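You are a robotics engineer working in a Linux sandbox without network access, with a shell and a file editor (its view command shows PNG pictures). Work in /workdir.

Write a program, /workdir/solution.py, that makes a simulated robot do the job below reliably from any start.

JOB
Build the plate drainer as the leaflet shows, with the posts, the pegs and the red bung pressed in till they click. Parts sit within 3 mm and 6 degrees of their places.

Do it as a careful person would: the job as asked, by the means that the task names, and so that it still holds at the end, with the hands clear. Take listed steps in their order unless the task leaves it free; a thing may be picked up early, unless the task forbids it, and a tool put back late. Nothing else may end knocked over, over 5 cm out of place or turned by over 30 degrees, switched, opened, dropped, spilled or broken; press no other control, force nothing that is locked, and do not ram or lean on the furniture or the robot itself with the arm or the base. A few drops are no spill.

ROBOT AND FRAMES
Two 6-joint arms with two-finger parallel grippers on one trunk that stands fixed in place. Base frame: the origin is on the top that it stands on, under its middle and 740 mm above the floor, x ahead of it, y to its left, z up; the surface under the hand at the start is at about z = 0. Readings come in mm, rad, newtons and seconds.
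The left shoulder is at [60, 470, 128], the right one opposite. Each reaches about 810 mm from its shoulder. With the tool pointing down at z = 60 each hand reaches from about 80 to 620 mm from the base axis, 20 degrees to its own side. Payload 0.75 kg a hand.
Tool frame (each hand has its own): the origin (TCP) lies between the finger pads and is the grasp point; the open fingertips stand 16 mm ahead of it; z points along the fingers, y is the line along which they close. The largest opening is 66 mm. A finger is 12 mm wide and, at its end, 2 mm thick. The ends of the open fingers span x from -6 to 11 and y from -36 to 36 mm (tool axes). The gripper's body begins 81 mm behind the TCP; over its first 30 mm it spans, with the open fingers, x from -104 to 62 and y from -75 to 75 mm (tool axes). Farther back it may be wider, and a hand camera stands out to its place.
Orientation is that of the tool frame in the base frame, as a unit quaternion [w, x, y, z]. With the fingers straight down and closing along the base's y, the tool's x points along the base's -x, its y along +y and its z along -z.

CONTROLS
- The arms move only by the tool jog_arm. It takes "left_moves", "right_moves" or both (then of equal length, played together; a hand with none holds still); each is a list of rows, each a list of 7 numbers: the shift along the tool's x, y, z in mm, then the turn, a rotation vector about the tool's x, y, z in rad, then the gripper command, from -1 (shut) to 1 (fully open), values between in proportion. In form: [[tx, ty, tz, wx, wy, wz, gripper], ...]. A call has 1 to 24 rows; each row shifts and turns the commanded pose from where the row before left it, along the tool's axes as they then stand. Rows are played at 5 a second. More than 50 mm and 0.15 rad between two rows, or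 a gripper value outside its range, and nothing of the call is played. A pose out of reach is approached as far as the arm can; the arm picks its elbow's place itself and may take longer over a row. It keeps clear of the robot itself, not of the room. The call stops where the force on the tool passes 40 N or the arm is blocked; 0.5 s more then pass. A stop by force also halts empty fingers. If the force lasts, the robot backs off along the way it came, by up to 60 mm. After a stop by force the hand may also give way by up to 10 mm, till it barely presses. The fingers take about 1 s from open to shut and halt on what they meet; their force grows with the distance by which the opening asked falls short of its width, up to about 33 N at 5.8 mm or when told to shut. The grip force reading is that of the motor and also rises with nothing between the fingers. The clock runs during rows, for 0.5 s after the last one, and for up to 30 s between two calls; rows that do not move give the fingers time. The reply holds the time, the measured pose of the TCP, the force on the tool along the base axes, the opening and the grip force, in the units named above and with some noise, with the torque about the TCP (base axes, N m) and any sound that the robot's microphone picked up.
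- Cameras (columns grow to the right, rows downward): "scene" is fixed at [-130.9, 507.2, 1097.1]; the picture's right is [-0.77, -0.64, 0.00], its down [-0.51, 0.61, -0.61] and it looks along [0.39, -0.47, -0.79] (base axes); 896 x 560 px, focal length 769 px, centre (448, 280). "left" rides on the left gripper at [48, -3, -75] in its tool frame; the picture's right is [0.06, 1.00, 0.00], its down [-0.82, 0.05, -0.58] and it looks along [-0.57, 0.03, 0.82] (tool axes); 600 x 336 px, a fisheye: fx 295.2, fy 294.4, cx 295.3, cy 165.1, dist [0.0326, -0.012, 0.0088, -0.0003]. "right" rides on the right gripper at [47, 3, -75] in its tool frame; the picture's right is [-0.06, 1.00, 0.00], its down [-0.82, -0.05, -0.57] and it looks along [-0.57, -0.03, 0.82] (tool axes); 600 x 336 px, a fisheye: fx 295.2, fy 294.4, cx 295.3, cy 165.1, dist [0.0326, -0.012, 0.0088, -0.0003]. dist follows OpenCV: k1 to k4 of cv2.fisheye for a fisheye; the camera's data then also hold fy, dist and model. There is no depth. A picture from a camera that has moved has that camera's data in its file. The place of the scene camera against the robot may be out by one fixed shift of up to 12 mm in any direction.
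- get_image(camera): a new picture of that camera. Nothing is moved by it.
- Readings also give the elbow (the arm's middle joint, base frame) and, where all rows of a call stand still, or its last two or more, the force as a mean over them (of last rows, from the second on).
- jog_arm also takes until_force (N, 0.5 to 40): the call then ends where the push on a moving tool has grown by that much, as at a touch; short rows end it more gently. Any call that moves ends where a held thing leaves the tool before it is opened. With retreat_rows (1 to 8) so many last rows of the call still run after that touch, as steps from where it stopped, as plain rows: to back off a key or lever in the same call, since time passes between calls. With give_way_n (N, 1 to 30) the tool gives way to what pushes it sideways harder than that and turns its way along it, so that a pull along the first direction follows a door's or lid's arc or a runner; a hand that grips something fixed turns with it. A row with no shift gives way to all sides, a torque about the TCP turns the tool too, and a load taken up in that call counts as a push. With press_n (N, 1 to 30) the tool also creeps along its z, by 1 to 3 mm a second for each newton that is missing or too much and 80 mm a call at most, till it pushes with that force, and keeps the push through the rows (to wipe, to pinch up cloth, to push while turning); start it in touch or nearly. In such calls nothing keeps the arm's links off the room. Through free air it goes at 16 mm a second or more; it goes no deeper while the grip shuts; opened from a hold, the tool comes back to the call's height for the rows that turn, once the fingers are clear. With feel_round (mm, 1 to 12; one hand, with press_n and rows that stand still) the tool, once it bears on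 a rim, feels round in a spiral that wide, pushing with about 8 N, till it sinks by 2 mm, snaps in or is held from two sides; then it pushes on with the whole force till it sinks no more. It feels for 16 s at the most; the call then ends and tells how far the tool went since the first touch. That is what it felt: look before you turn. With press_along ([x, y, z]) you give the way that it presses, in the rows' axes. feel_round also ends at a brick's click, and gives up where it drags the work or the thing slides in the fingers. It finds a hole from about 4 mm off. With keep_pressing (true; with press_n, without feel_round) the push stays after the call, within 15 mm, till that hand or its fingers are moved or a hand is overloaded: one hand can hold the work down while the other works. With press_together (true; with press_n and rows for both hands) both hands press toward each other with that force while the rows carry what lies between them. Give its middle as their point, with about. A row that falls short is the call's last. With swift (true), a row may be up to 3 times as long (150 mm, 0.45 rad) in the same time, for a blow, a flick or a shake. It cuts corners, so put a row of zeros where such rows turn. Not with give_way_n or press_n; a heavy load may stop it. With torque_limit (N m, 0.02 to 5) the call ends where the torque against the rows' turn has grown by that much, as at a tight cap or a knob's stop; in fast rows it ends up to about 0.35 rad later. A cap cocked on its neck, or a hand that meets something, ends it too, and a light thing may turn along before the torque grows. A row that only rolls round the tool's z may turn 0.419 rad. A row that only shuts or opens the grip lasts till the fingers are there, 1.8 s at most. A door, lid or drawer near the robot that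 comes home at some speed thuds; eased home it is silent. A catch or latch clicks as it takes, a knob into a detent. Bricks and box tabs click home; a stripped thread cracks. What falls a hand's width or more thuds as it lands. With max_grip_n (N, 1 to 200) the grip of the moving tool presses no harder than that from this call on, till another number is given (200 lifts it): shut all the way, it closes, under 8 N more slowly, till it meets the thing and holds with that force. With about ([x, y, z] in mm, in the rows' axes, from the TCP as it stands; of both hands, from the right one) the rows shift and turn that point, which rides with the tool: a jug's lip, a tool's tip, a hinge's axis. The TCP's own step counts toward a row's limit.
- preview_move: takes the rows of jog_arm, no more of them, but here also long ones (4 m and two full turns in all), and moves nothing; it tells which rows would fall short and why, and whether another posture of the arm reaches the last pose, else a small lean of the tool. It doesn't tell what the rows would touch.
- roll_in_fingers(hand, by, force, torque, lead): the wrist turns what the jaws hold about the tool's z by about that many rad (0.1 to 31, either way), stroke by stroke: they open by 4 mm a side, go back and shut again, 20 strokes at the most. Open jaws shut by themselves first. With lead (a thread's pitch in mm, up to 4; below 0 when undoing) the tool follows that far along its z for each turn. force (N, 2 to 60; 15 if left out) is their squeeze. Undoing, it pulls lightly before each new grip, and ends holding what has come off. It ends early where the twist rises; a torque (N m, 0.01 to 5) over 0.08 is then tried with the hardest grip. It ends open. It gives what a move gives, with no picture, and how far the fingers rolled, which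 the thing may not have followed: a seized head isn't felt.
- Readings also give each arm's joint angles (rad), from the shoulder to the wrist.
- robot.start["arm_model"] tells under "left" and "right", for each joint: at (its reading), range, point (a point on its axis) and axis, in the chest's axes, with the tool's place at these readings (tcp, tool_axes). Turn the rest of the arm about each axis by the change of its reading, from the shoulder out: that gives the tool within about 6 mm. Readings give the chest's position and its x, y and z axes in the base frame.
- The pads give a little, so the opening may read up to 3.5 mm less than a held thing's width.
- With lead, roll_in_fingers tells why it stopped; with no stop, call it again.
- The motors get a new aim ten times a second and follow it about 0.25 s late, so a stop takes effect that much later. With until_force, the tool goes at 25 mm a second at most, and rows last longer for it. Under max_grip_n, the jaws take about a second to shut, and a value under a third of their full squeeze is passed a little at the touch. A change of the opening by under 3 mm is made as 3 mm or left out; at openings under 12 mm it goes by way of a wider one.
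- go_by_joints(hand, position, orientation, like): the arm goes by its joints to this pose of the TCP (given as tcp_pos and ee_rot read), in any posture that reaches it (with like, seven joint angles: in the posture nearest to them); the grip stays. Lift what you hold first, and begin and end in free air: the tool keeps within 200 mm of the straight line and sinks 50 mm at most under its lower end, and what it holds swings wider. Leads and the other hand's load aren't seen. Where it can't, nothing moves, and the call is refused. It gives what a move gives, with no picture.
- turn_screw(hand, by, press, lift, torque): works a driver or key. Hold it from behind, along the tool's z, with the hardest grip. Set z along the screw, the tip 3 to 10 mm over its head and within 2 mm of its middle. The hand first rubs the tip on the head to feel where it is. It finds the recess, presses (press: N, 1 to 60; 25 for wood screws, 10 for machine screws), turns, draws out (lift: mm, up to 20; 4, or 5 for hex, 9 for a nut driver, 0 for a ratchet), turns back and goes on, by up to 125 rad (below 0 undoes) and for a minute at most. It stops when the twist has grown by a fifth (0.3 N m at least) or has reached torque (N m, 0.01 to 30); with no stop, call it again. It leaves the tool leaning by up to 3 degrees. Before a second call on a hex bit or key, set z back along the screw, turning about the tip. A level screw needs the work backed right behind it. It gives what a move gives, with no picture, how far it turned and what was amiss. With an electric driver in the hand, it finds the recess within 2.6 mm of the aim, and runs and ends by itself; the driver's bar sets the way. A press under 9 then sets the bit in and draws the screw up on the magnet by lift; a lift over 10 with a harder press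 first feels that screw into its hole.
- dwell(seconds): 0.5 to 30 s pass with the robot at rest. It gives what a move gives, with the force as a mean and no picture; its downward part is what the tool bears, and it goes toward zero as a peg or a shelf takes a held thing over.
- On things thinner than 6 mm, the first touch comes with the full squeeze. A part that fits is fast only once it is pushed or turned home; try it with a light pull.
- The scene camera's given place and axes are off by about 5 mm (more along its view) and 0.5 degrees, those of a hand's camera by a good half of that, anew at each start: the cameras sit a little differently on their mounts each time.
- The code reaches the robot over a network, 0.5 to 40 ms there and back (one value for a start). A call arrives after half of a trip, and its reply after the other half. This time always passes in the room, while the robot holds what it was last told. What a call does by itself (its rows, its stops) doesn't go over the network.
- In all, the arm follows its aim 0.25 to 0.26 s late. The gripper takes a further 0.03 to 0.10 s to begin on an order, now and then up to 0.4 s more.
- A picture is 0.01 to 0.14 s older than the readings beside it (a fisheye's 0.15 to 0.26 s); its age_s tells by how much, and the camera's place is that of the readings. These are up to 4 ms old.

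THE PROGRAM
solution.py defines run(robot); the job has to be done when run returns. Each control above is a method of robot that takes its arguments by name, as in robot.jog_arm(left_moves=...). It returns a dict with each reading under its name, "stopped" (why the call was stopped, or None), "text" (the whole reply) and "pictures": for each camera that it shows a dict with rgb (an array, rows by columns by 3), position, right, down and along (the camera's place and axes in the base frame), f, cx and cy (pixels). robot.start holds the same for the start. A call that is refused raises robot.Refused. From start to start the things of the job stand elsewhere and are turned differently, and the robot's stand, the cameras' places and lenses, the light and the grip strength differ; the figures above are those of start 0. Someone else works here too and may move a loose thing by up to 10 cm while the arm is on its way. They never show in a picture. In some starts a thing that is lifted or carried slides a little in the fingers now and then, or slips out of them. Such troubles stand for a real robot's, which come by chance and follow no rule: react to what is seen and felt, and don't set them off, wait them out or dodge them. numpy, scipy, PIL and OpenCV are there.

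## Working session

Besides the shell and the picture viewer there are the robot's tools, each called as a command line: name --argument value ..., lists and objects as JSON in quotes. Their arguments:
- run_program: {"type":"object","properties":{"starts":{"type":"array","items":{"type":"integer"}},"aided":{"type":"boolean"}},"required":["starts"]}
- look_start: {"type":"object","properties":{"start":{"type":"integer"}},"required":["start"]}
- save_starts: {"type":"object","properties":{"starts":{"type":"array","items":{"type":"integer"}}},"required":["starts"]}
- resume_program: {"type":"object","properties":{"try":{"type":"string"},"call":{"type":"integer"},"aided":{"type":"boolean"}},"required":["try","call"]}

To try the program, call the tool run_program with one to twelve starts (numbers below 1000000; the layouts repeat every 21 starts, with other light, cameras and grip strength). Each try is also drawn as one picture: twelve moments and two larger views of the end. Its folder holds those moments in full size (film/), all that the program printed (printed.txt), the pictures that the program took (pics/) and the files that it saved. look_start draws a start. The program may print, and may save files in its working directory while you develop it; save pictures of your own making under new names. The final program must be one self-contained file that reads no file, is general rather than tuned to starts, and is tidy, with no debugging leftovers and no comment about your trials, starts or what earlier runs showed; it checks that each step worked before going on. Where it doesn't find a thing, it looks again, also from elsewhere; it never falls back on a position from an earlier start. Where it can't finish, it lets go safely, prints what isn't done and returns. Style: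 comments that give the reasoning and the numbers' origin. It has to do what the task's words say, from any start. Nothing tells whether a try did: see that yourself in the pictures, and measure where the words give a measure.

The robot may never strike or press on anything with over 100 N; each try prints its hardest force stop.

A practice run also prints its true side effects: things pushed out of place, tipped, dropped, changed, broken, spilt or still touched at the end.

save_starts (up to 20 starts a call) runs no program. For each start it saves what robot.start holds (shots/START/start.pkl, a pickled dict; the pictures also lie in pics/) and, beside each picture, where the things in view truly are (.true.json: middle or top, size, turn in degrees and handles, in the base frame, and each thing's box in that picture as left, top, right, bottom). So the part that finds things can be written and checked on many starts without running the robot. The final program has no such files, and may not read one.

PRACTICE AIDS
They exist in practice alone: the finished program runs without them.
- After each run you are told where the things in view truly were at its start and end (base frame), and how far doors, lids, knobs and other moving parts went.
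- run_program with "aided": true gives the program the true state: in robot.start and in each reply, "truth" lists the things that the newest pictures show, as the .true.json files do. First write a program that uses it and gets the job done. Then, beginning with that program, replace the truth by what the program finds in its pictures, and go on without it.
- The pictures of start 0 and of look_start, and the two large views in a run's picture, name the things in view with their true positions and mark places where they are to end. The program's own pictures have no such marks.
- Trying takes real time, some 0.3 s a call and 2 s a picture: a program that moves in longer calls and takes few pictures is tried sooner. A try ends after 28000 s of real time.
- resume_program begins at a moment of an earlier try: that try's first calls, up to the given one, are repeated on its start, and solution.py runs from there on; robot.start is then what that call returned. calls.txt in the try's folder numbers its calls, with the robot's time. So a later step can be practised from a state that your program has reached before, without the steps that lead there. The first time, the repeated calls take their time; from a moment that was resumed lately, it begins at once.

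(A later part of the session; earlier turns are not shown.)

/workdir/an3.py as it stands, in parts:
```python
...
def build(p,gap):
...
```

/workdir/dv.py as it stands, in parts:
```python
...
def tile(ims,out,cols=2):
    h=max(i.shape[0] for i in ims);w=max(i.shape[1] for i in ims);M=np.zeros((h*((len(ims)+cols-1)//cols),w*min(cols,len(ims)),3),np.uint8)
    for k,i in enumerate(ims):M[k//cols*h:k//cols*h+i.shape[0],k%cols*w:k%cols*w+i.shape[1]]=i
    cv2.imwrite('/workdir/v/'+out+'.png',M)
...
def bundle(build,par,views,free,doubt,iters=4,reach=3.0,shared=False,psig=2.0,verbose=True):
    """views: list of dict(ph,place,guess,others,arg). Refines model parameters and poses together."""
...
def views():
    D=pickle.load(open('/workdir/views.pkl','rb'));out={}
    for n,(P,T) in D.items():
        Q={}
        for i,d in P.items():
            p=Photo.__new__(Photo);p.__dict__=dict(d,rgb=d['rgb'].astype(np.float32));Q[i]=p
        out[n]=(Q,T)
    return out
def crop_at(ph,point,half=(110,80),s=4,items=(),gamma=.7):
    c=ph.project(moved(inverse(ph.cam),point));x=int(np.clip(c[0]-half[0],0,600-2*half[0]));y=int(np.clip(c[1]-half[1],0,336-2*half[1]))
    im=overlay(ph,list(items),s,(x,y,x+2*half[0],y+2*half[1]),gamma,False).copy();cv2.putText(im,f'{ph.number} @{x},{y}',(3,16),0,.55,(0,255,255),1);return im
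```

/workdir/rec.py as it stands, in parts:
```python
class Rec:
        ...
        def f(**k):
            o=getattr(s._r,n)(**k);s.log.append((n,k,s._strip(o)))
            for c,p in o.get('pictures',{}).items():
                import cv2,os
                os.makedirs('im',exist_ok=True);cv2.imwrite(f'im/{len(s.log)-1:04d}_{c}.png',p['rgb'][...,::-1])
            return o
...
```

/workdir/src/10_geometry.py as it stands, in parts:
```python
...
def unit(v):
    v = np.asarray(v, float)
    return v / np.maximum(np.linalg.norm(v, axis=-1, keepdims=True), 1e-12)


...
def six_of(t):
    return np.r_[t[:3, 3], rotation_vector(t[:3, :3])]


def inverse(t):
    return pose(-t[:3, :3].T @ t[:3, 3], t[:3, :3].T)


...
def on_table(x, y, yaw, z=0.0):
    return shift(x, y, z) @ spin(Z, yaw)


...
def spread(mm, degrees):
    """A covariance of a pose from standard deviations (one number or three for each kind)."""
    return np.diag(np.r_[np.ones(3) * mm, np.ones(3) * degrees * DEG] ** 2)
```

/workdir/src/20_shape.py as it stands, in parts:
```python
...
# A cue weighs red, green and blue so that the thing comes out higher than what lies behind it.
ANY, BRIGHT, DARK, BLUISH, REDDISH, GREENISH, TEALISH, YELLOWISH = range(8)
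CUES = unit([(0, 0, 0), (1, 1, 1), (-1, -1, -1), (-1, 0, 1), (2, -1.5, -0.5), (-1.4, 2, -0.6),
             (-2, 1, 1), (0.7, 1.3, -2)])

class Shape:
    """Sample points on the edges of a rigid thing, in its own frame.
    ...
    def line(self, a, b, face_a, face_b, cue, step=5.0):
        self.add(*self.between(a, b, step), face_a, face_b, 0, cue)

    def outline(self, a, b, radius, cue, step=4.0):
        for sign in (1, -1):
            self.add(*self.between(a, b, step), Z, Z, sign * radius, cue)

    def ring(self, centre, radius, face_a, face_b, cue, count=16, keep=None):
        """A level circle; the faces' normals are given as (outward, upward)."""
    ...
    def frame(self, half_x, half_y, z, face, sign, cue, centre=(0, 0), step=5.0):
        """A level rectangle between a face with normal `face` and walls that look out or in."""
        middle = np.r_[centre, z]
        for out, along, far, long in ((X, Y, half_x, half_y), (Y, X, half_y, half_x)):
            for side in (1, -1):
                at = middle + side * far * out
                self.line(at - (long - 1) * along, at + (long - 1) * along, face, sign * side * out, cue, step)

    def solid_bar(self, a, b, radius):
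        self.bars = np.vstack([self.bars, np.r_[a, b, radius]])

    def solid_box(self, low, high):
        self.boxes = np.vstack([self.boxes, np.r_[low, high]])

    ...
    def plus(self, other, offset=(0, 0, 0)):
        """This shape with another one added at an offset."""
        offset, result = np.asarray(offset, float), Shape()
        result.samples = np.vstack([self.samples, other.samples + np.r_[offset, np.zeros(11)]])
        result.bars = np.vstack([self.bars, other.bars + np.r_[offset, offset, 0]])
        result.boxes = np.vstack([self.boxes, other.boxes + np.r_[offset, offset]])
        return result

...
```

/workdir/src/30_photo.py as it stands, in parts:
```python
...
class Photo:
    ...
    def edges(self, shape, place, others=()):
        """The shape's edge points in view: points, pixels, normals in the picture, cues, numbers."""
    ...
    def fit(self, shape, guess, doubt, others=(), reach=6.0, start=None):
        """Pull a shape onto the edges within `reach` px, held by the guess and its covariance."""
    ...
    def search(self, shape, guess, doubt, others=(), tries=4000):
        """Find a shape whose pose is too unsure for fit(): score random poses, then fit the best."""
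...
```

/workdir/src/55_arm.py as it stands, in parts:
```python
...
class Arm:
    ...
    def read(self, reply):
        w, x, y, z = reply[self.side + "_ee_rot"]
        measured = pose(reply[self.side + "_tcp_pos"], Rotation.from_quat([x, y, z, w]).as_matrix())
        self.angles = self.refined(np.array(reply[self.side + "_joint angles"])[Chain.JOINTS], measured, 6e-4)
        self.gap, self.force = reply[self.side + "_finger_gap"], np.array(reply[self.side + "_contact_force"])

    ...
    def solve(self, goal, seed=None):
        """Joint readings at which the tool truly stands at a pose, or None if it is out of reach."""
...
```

View /workdir/v/a.png

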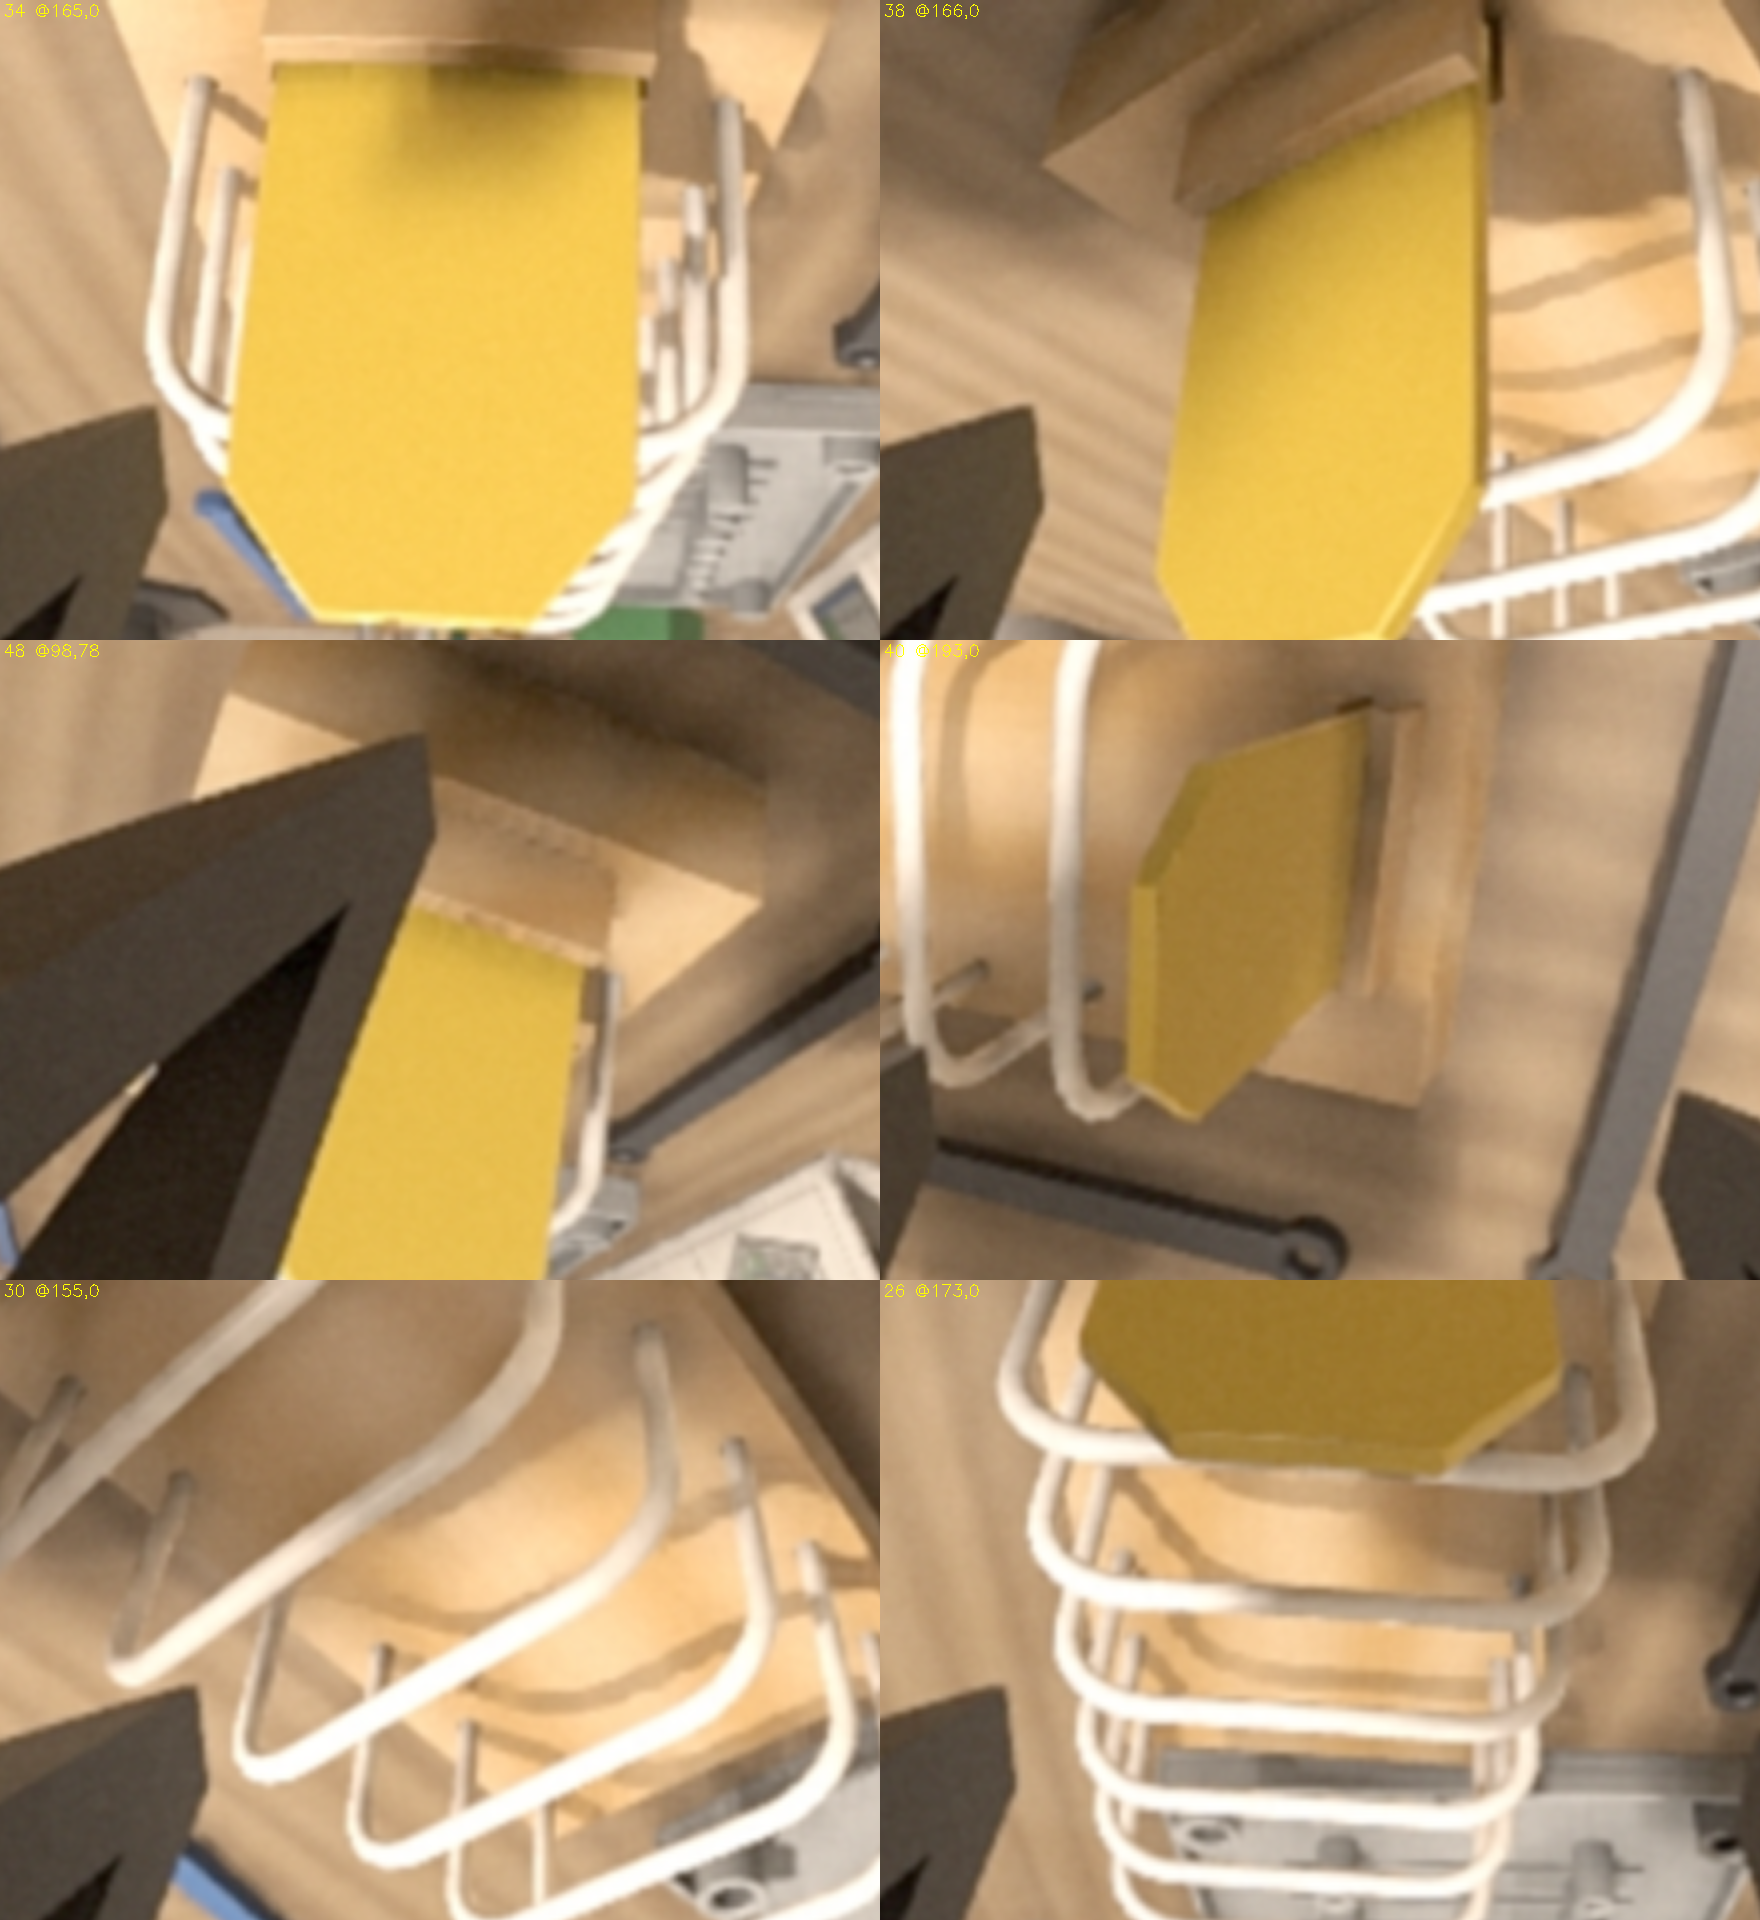

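```bash
cd /workdir && python3 - <<'E'
s=open('src/20_shape.py').read()
s=s.replace('''ANY, BRIGHT, DARK, BLUISH, REDDISH, GREENISH, TEALISH, YELLOWISH = range(8)
CUES = unit([(0, 0, 0), (1, 1, 1), (-1, -1, -1), (-1, 0, 1), (2, -1.5, -0.5), (-1.4, 2, -0.6),
             (-2, 1, 1), (0.7, 1.3, -2)])''','''ANY, BRIGHT, DARK, BLUISH, PALE, REDDISH, GREENISH, TEALISH, YELLOWISH = range(9)
CUES = unit([(0, 0, 0), (1, 1, 1), (-1, -1, -1), (-1, 0, 1), (-0.55, 0, 1), (2, -1.5, -0.5), (-1.4, 2, -0.6),
             (-2, 1, 1), (0.7, 1.3, -2)])''')
s=s.replace('''    def solid_bar(self''','''    def upright_edges(self, half_x, half_y, low, high, cue, centre=(0, 0)):
        for a in (1, -1):
            for b in (1, -1):
                foot = np.r_[centre, 0] + (a * half_x, b * half_y, 0)
                self.line(foot + low * Z, foot + high * Z, a * X, b * Y, cue)

    def box(self, half_x, half_y, low, high, cue, centre=(0, 0), step=5.0):
        self.frame(half_x, half_y, high, Z, 1, cue, centre, step)
        self.frame(half_x, half_y, low, -Z, 1, cue, centre, step)
        self.upright_edges(half_x, half_y, low + 1, high - 1, cue, centre)
        self.solid_box(np.r_[centre, low] - (half_x, half_y, 0), np.r_[centre, high] + (half_x, half_y, 0))

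    def drum(self, radius, low, high, cue, ends=(1, 1), step=4.0):
        """An upright cylinder; `ends` tells whether its lower and upper rims are free edges."""
        self.outline((low + 0.5) * Z, (high - 0.5) * Z, radius, cue, step)
        for z, way, free in ((low, -1, ends[0]), (high, 1, ends[1])):
            if free:
                self.ring(z * Z, radius, (0, way), (1, 0), cue, 20 if radius > 5 else 12)
        self.solid_bar(low * Z, high * Z, radius)

    def solid_bar(self''')
open('src/20_shape.py','w').write(s)
E
cat > pm.py <<'E'
from dv import *
def hoop(p):
    s=Shape();a=np.linspace(0,np.pi/2,5);c=p['c'];leg=p['leg'];top=p['top']
    half=np.vstack([(0,leg,0),np.c_[0*a,leg-c+c*np.cos(a),top-c+c*np.sin(a)]]);pts=np.vstack([half,half[::-1]*(1,-1,1)])
    for u,v in zip(pts,pts[1:]):s.outline(u,v,p['r'],PALE,4.1);s.solid_bar(u,v,p['r'])
    return s
def divider(p):
    s=Shape();w,h,t=p['dw'],p['dh'],p['dt']
    half=np.array([(0,w,0),(0,w,h-p['dz']),(0,w-p['dy'],h)]);pts=np.vstack([half,half[::-1]*(1,-1,1),half[:1]])
    for u,v in zip(pts,pts[1:]):
        for side in(1,-1):s.line(u+side*t*X,v+side*t*X,side*X,np.cross(v-u,X),YELLOWISH,3.1)
    s.solid_box((-t,-w,0),(t,w,h-p['dz']));s.solid_box((-t,p['dy']/2-w,0),(t,w-p['dy']/2,h-p['dz']/2));s.solid_box((-t,p['dy']-w,0),(t,w-p['dy'],h))
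    return s
def stand(p):
    s=Shape();s.box(p['sx'],p['sy'],0,p['sz'],ANY,(p['sc'],0),7.1)
    for side in(1,-1):s.box(p['cw'],p['cy'],p['sz'],p['cz'],ANY,(p['dx']+side*p['cx'],0),5.1)
    for i in range(6):s=s.plus(hoop(p),(-75+30*i,0,4))
    return s.plus(divider(p),(p['dx'],0,32))
PS=dict(c=15,leg=45,top=92.4,r=2.5,dw=25.3,dh=98,dt=2,dz=12,dy=10,sx=110,sy=58,sz=32,sc=-15,cw=2,cy=28,cz=54,dx=-105,cx=4.3)
def fitall(build,par,V,where,ids,free,iters=4,reach=3.0,show=None,doubt=spread(.7,.2),half=(110,80),z=50,s=4):
    vs=[]
    for n,idl in ids.items():
        P,T=V[n];W=where(n,T);sh=build(par)
        for k in range(2):
            H=np.zeros((3,3));g=np.zeros(3)
            for i in idl:
                ph=P[i];gs=inverse(ph.cam)@W;f=ph.search(sh,gs,spread((2.5,2.5,.7),(.2,.2,1.2)) if k==0 else spread(.8,.3))
                if f.count<20:continue
                e=six_of(inverse(gs)@f.place)[[0,1,5]];w=f.count*f.support**3;H+=w*np.eye(3);g+=w*e
            d=np.linalg.solve(H,g);W=W@on_table(*d)
        for i in idl:
            ph=P[i];gs=inverse(ph.cam)@W;f=ph.fit(sh,gs,doubt,reach=4);vs.append(dict(ph=ph,place=f.place,guess=gs,W=W,n=n))
    for r in (reach,2.0):par=bundle(build,par,vs,free,doubt,iters,r)
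    if show:
        sh=build(par);tile([crop_at(v['ph'],v['W'][:3,3]+(0,0,z),half,s,[(sh,v['place'],v.get('on'))]) for v in vs if (v['n'],v['ph'].number) in show],'a',2)
    return par,vs
E
cat > t5.py <<'E'
from pm import *
V=views()
def where(n,T):
    H=T['plate hoop'];W=H[0].copy();W[:3,3]=np.mean([h[:3,3] for h in H],0);return W
ids={0:[24,26,28,30,32,34,36,38,40,46,48],1:[24,26,28,30,32,34,36,38,40],14:[24,26,28,30,32,34,36,38,40]}
par,vs=fitall(stand,PS,V,where,ids,list(PS),reach=5,show=[(0,34),(0,38),(0,40),(0,48),(1,24),(14,40)],half=(220,110),s=2)
print({k:round(float(v),2) for k,v in par.items()})
E
python3 t5.py
```

```text
support 0.78 rms 0.81 c=17.95(0.07) leg=45.43(0.03) top=93.41(0.12) r=2.08(0.01) dw=25.24(0.03) dh=97.91(0.13) dt=1.83(0.02) dz=15.25(0.14) dy=11.72(0.11) sx=106.38(0.07) sy=56.22(0.04) sz=32.32(0.14) sc=-14.42(0.07) cw=2.24(0.04) cy=26.83(0.06) cz=53.77(0.17) dx=-104.71(0.03) cx=5.14(0.05)
support 0.67 rms 0.48 c=17.94(0.08) leg=45.38(0.03) top=93.07(0.12) r=2.17(0.01) dw=25.24(0.04) dh=97.82(0.14) dt=1.85(0.02) dz=15.45(0.16) dy=12.17(0.12) sx=106.19(0.07) sy=56.20(0.04) sz=32.06(0.14) sc=-14.65(0.08) cw=2.63(0.04) cy=26.91(0.07) cz=51.68(0.17) dx=-104.82(0.03) cx=5.29(0.05)
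{'c': 17.94, 'leg': 45.38, 'top': 93.07, 'r': 2.17, 'dw': 25.24, 'dh': 97.82, 'dt': 1.85, 'dz': 15.45, 'dy': 12.17, 'sx': 106.19, 'sy': 56.2, 'sz': 32.06, 'sc': -14.65, 'cw': 2.63, 'cy': 26.91, 'cz': 51.68, 'dx': -104.82, 'cx': 5.29}
```

View /workdir/v/a.png

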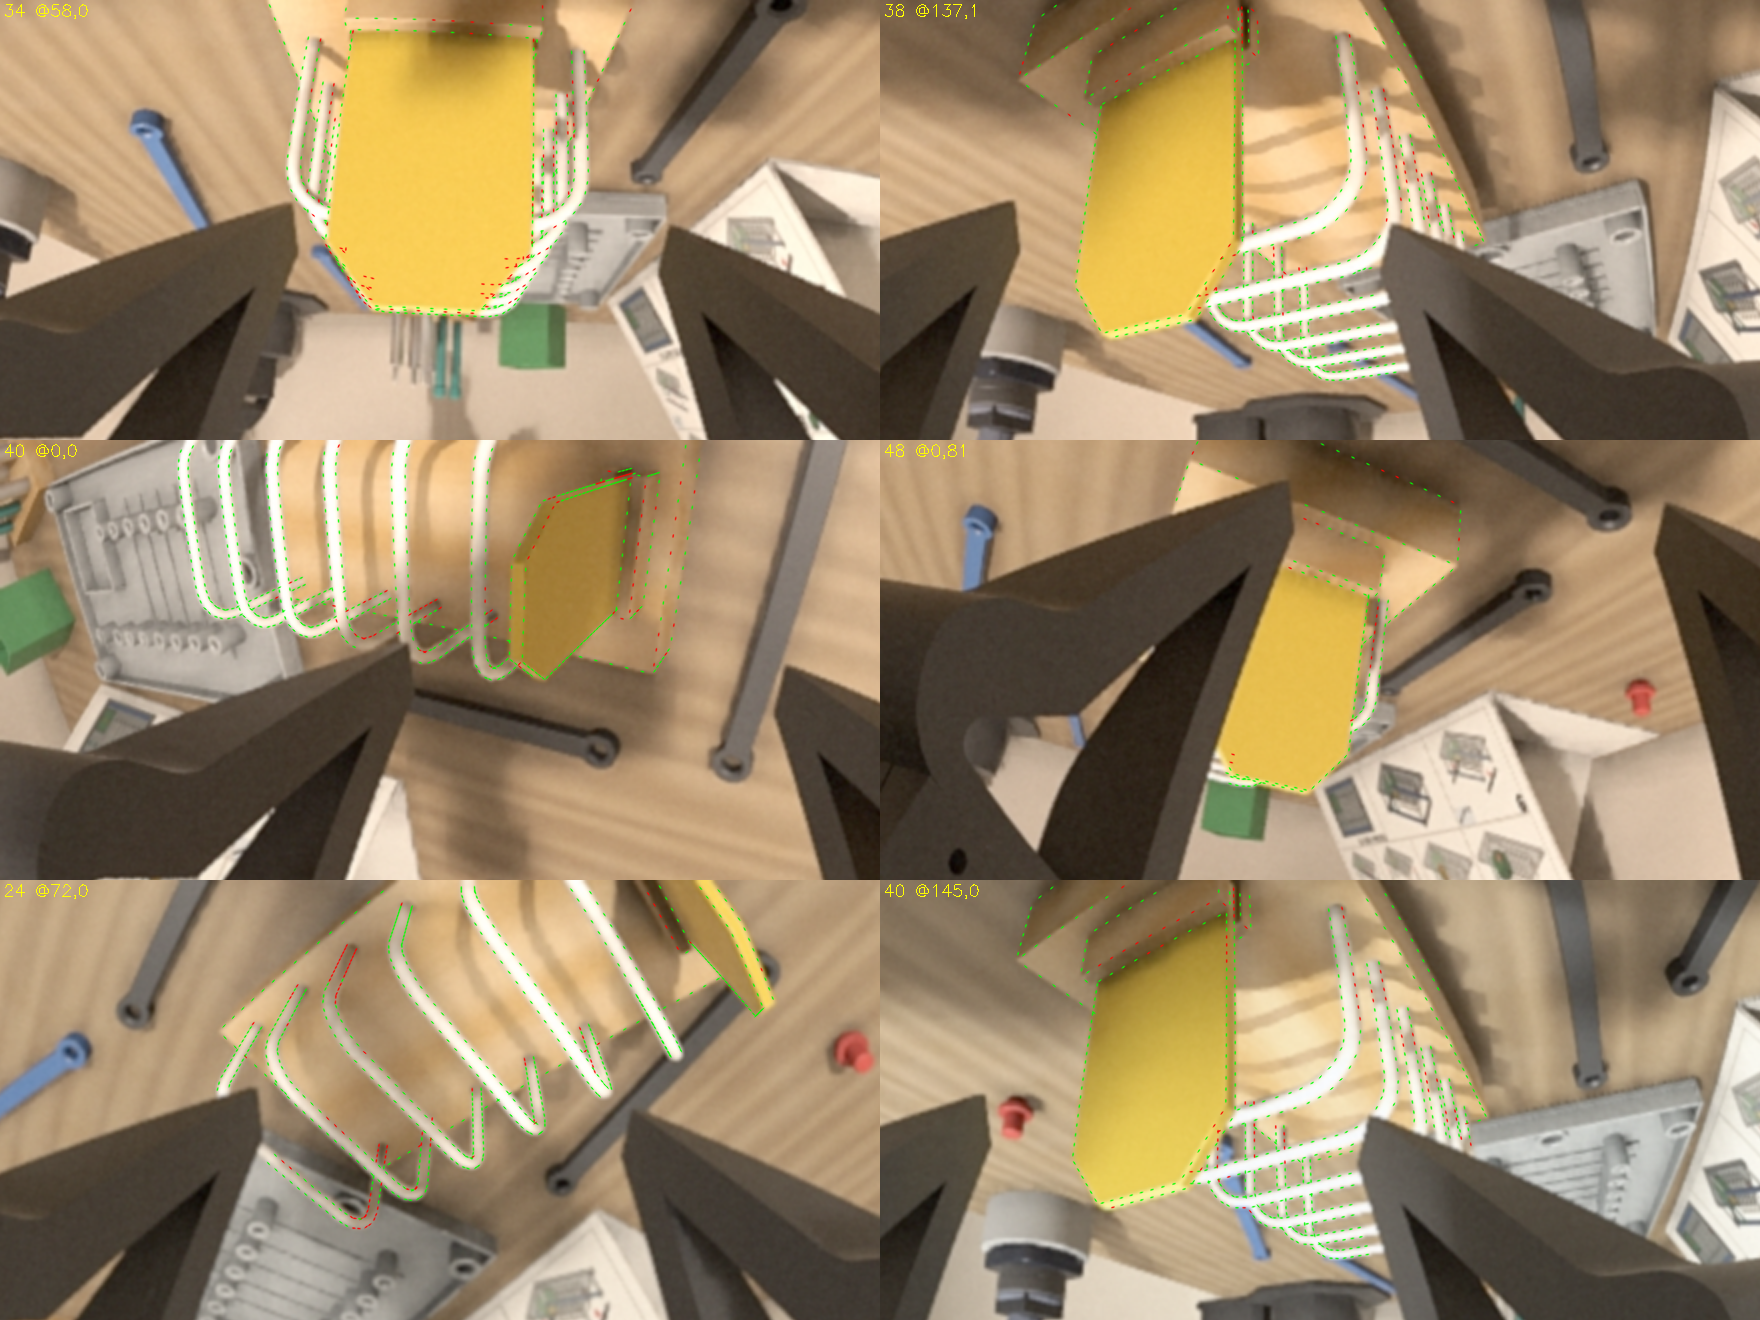

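```bash
cd /workdir && wc -l src/*.py *.py && cat src/00_head.py src/10_geometry.py src/20_shape.py
```

```text
     6 src/00_head.py
    85 src/10_geometry.py
   149 src/20_shape.py
   192 src/30_photo.py
    41 src/40_parts.py
    39 src/50_hand.py
   257 src/55_arm.py
    89 src/60_chart.py
    18 an1.py
    15 an2.py
    22 an3.py
    16 an4.py
    12 an5.py
    17 an6.py
    28 an7.py
   125 dv.py
    72 e1.py
    19 e2.py
    40 e3.py
    22 geo.py
    21 kin0.py
    24 lay.py
    29 lib0.py
    44 mdl.py
    10 mont.py
    36 pm.py
    14 prep.py
    18 rec.py
   892 solution.py
     9 t1.py
    20 t2.py
     8 t3.py
    16 t4.py
     7 t5.py
  2412 total
"""Builds the plate drainer."""

import cv2
import numpy as np
from scipy.spatial.transform import Rotation

# ---------------------------------------------------------------------------------------------
# Geometry. Lengths are in mm, angles in rad; a pose is a 4 x 4 matrix.
# ---------------------------------------------------------------------------------------------

X, Y, Z = np.eye(3)
DEG = np.pi / 180


def unit(v):
    v = np.asarray(v, float)
    return v / np.maximum(np.linalg.norm(v, axis=-1, keepdims=True), 1e-12)


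def dots(a, b):
    return np.einsum("...i,...i->...", a, b)


def rotation(vector):
    return cv2.Rodrigues(np.array(vector, float))[0]


def rotation_vector(matrix):
    return Rotation.from_matrix(matrix).as_rotvec()


def pose(position=(0, 0, 0), axes=np.eye(3)):
    result = np.eye(4)
    result[:3, :3], result[:3, 3] = axes, position
    return result


def shift(x=0.0, y=0.0, z=0.0):
    return pose((x, y, z))


def spin(axis, angle):
    return pose(axes=rotation(np.asarray(axis) * angle))


def nudge(six):
    """The pose given by a shift and a rotation vector."""
    return pose(six[:3], rotation(six[3:]))


def six_of(t):
    return np.r_[t[:3, 3], rotation_vector(t[:3, :3])]


def inverse(t):
    return pose(-t[:3, :3].T @ t[:3, 3], t[:3, :3].T)


def moved(t, points):
    return np.asarray(points, float) @ t[:3, :3].T + t[:3, 3]


def carry(t):
    """The matrix that restates a small nudge made in frame t in the frame that t is given in."""
    result = np.zeros((6, 6))
    result[:3, :3] = result[3:, 3:] = t[:3, :3]
    result[:3, 3:] = np.cross(t[:3, 3], t[:3, :3].T).T
    return result


def heading(t):
    return np.arctan2(t[1, 0], t[0, 0])


def on_table(x, y, yaw, z=0.0):
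    return shift(x, y, z) @ spin(Z, yaw)


def tilt(t):
    return np.arccos(np.clip(t[2, 2], -1, 1))


def wrap(angle, period=2 * np.pi):
    return (angle + period / 2) % period - period / 2


def spread(mm, degrees):
    """A covariance of a pose from standard deviations (one number or three for each kind)."""
    return np.diag(np.r_[np.ones(3) * mm, np.ones(3) * degrees * DEG] ** 2)


# ---------------------------------------------------------------------------------------------
# Shapes: the edges of a thing that a camera can follow, and the solids that hide other edges.
# ---------------------------------------------------------------------------------------------

# A cue weighs red, green and blue so that the thing comes out higher than what lies behind it.
ANY, BRIGHT, DARK, BLUISH, PALE, REDDISH, GREENISH, TEALISH, YELLOWISH = range(9)
CUES = unit([(0, 0, 0), (1, 1, 1), (-1, -1, -1), (-1, 0, 1), (-0.55, 0, 1), (2, -1.5, -0.5), (-1.4, 2, -0.6),
             (-2, 1, 1), (0.7, 1.3, -2)])


class Shape:
    """Sample points on the edges of a rigid thing, in its own frame.

    A sharp edge has a tangent and the normals of its two faces. The outline of a round bar is
    kept as a point on the axis with a signed radius, since it moves with the viewpoint.
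    """

    def __init__(self):
        self.samples = np.zeros((0, 14))    # point, tangent, two normals, radius, cue
        self.bars = np.zeros((0, 7))        # solid cylinders: two ends, radius
        self.boxes = np.zeros((0, 6))       # solid boxes: lowest and highest corner

    def add(self, points, tangent, face_a, face_b, radius, cue):
        rows = np.zeros((len(points), 14))
        rows[:, :3], rows[:, 3:6] = points, unit(tangent)
        rows[:, 6:9], rows[:, 9:12] = unit(face_a), unit(face_b)
        rows[:, 12], rows[:, 13] = radius, cue
        self.samples = np.vstack([self.samples, rows])

    @staticmethod
    def between(a, b, step):
        a, b = np.asarray(a, float), np.asarray(b, float)
        count = max(1, int(round(np.linalg.norm(b - a) / step)))
        return a + np.outer((np.arange(count) + 0.5) / count, b - a), b - a

    def line(self, a, b, face_a, face_b, cue, step=5.0):
        self.add(*self.between(a, b, step), face_a, face_b, 0, cue)

    def outline(self, a, b, radius, cue, step=4.0):
        for sign in (1, -1):
            self.add(*self.between(a, b, step), Z, Z, sign * radius, cue)

    def ring(self, centre, radius, face_a, face_b, cue, count=16, keep=None):
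        """A level circle; the faces' normals are given as (outward, upward)."""
        angles = (np.arange(count) + 0.5) * 2 * np.pi / count
        out = np.c_[np.cos(angles), np.sin(angles), np.zeros(count)]
        if keep is not None:
            out = out[keep(out)]
        self.add(np.asarray(centre) + radius * out, np.cross(Z, out), face_a[0] * out + face_a[1] * Z,
                 face_b[0] * out + face_b[1] * Z, 0, cue)

    def frame(self, half_x, half_y, z, face, sign, cue, centre=(0, 0), step=5.0):
        """A level rectangle between a face with normal `face` and walls that look out or in."""
        middle = np.r_[centre, z]
        for out, along, far, long in ((X, Y, half_x, half_y), (Y, X, half_y, half_x)):
            for side in (1, -1):
                at = middle + side * far * out
                self.line(at - (long - 1) * along, at + (long - 1) * along, face, sign * side * out, cue, step)

    def upright_edges(self, half_x, half_y, low, high, cue, centre=(0, 0)):
        for a in (1, -1):
            for b in (1, -1):
                foot = np.r_[centre, 0] + (a * half_x, b * half_y, 0)
                self.line(foot + low * Z, foot + high * Z, a * X, b * Y, cue)

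    def box(self, half_x, half_y, low, high, cue, centre=(0, 0), step=5.0):
        self.frame(half_x, half_y, high, Z, 1, cue, centre, step)
        self.frame(half_x, half_y, low, -Z, 1, cue, centre, step)
        self.upright_edges(half_x, half_y, low + 1, high - 1, cue, centre)
        self.solid_box(np.r_[centre, low] - (half_x, half_y, 0), np.r_[centre, high] + (half_x, half_y, 0))

    def drum(self, radius, low, high, cue, ends=(1, 1), step=4.0):
        """An upright cylinder; `ends` tells whether its lower and upper rims are free edges."""
        self.outline((low + 0.5) * Z, (high - 0.5) * Z, radius, cue, step)
        for z, way, free in ((low, -1, ends[0]), (high, 1, ends[1])):
            if free:
                self.ring(z * Z, radius, (0, way), (1, 0), cue, 20 if radius > 5 else 12)
        self.solid_bar(low * Z, high * Z, radius)

    def solid_bar(self, a, b, radius):
        self.bars = np.vstack([self.bars, np.r_[a, b, radius]])

    def solid_box(self, low, high):
        self.boxes = np.vstack([self.boxes, np.r_[low, high]])

    def solid_walls(self, half_x, half_y, thick, top, centre=(0, 0)):
        x, y = centre
        for side in (1, -1):
            xs = sorted((x + side * half_x, x + side * (half_x - thick)))
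            ys = sorted((y + side * half_y, y + side * (half_y - thick)))
            self.solid_box((xs[0], y - half_y, 0), (xs[1], y + half_y, top))
            self.solid_box((x - half_x, ys[0], 0), (x + half_x, ys[1], top))

    def plus(self, other, offset=(0, 0, 0)):
        """This shape with another one added at an offset."""
        offset, result = np.asarray(offset, float), Shape()
        result.samples = np.vstack([self.samples, other.samples + np.r_[offset, np.zeros(11)]])
        result.bars = np.vstack([self.bars, other.bars + np.r_[offset, offset, 0]])
        result.boxes = np.vstack([self.boxes, other.boxes + np.r_[offset, offset]])
        return result

    def facing(self, eye):
        """The edges turned to an eye: points, tangents, a way to the side the cue favours, cues
        and the samples' numbers."""
        point, tangent, face_a, face_b = (self.samples[:, i:i + 3].copy() for i in (0, 3, 6, 9))
        radius, cue = self.samples[:, 12], self.samples[:, 13].astype(int)
        sight = unit(eye - point)
        to_a, to_b = dots(face_a, sight), dots(face_b, sight)
        side = -(face_a + face_b)
        keep = np.maximum(to_a, to_b) > 0.12
        # Where both faces show, the one that looks upward is the brighter: the light is overhead.
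        crease = np.minimum(to_a, to_b) > 0.05
        rise = face_a[:, 2] - face_b[:, 2]
        side[crease] = (np.sign(rise + 1e-6)[:, None] * (face_a - face_b))[crease]
        round_ = radius != 0
        cue = np.where(crease & ~round_, np.where(abs(rise) > 0.4, BRIGHT, ANY), cue)
        across = np.cross(tangent, sight)
        out = unit(across) * np.sign(radius)[:, None]
        point += out * abs(radius)[:, None]
        side[round_] = -out[round_]
        keep = np.where(round_, True, keep) & (np.linalg.norm(across, axis=1) > 0.15)
        return point[keep], tangent[keep], side[keep], cue[keep], np.flatnonzero(keep)

    def hides(self, eye, points, grow, slack):
        """Which points lie more than `slack` behind one of the solids, grown by `grow`."""
        length = np.linalg.norm(points - eye, axis=1)[:, None]
        ray = (points - eye) / length
        hidden = np.zeros(len(points), bool)
        with np.errstate(divide="ignore", invalid="ignore"):
            if len(self.boxes):
                a = (self.boxes[:, :3] - grow - eye) / ray[:, None]
                b = (self.boxes[:, 3:] + grow - eye) / ray[:, None]
                enter, leave = np.minimum(a, b).max(2), np.maximum(a, b).min(2)
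                hidden |= ((enter < leave) & (leave > 0) & (enter < length - slack)).any(1)
            if len(self.bars):
                axis = self.bars[:, 3:6] - self.bars[:, :3]
                long = np.linalg.norm(axis, axis=1)
                axis, start = axis / long[:, None], eye - self.bars[:, :3]
                climb, height = ray @ axis.T, dots(start, axis)
                square, mixed = 1 - climb ** 2, ray @ start.T - climb * height
                rest = dots(start, start) - height ** 2 - (self.bars[:, 6] + grow) ** 2
                root = np.sqrt(mixed ** 2 - square * rest)
                a, b = (-grow - height) / climb, (long + grow - height) / climb
                enter = np.maximum((-mixed - root) / square, np.minimum(a, b))
                leave = np.minimum((-mixed + root) / square, np.maximum(a, b))
                hidden |= ((enter < leave) & (leave > 0) & (enter < length - slack)).any(1)
        return hidden
```

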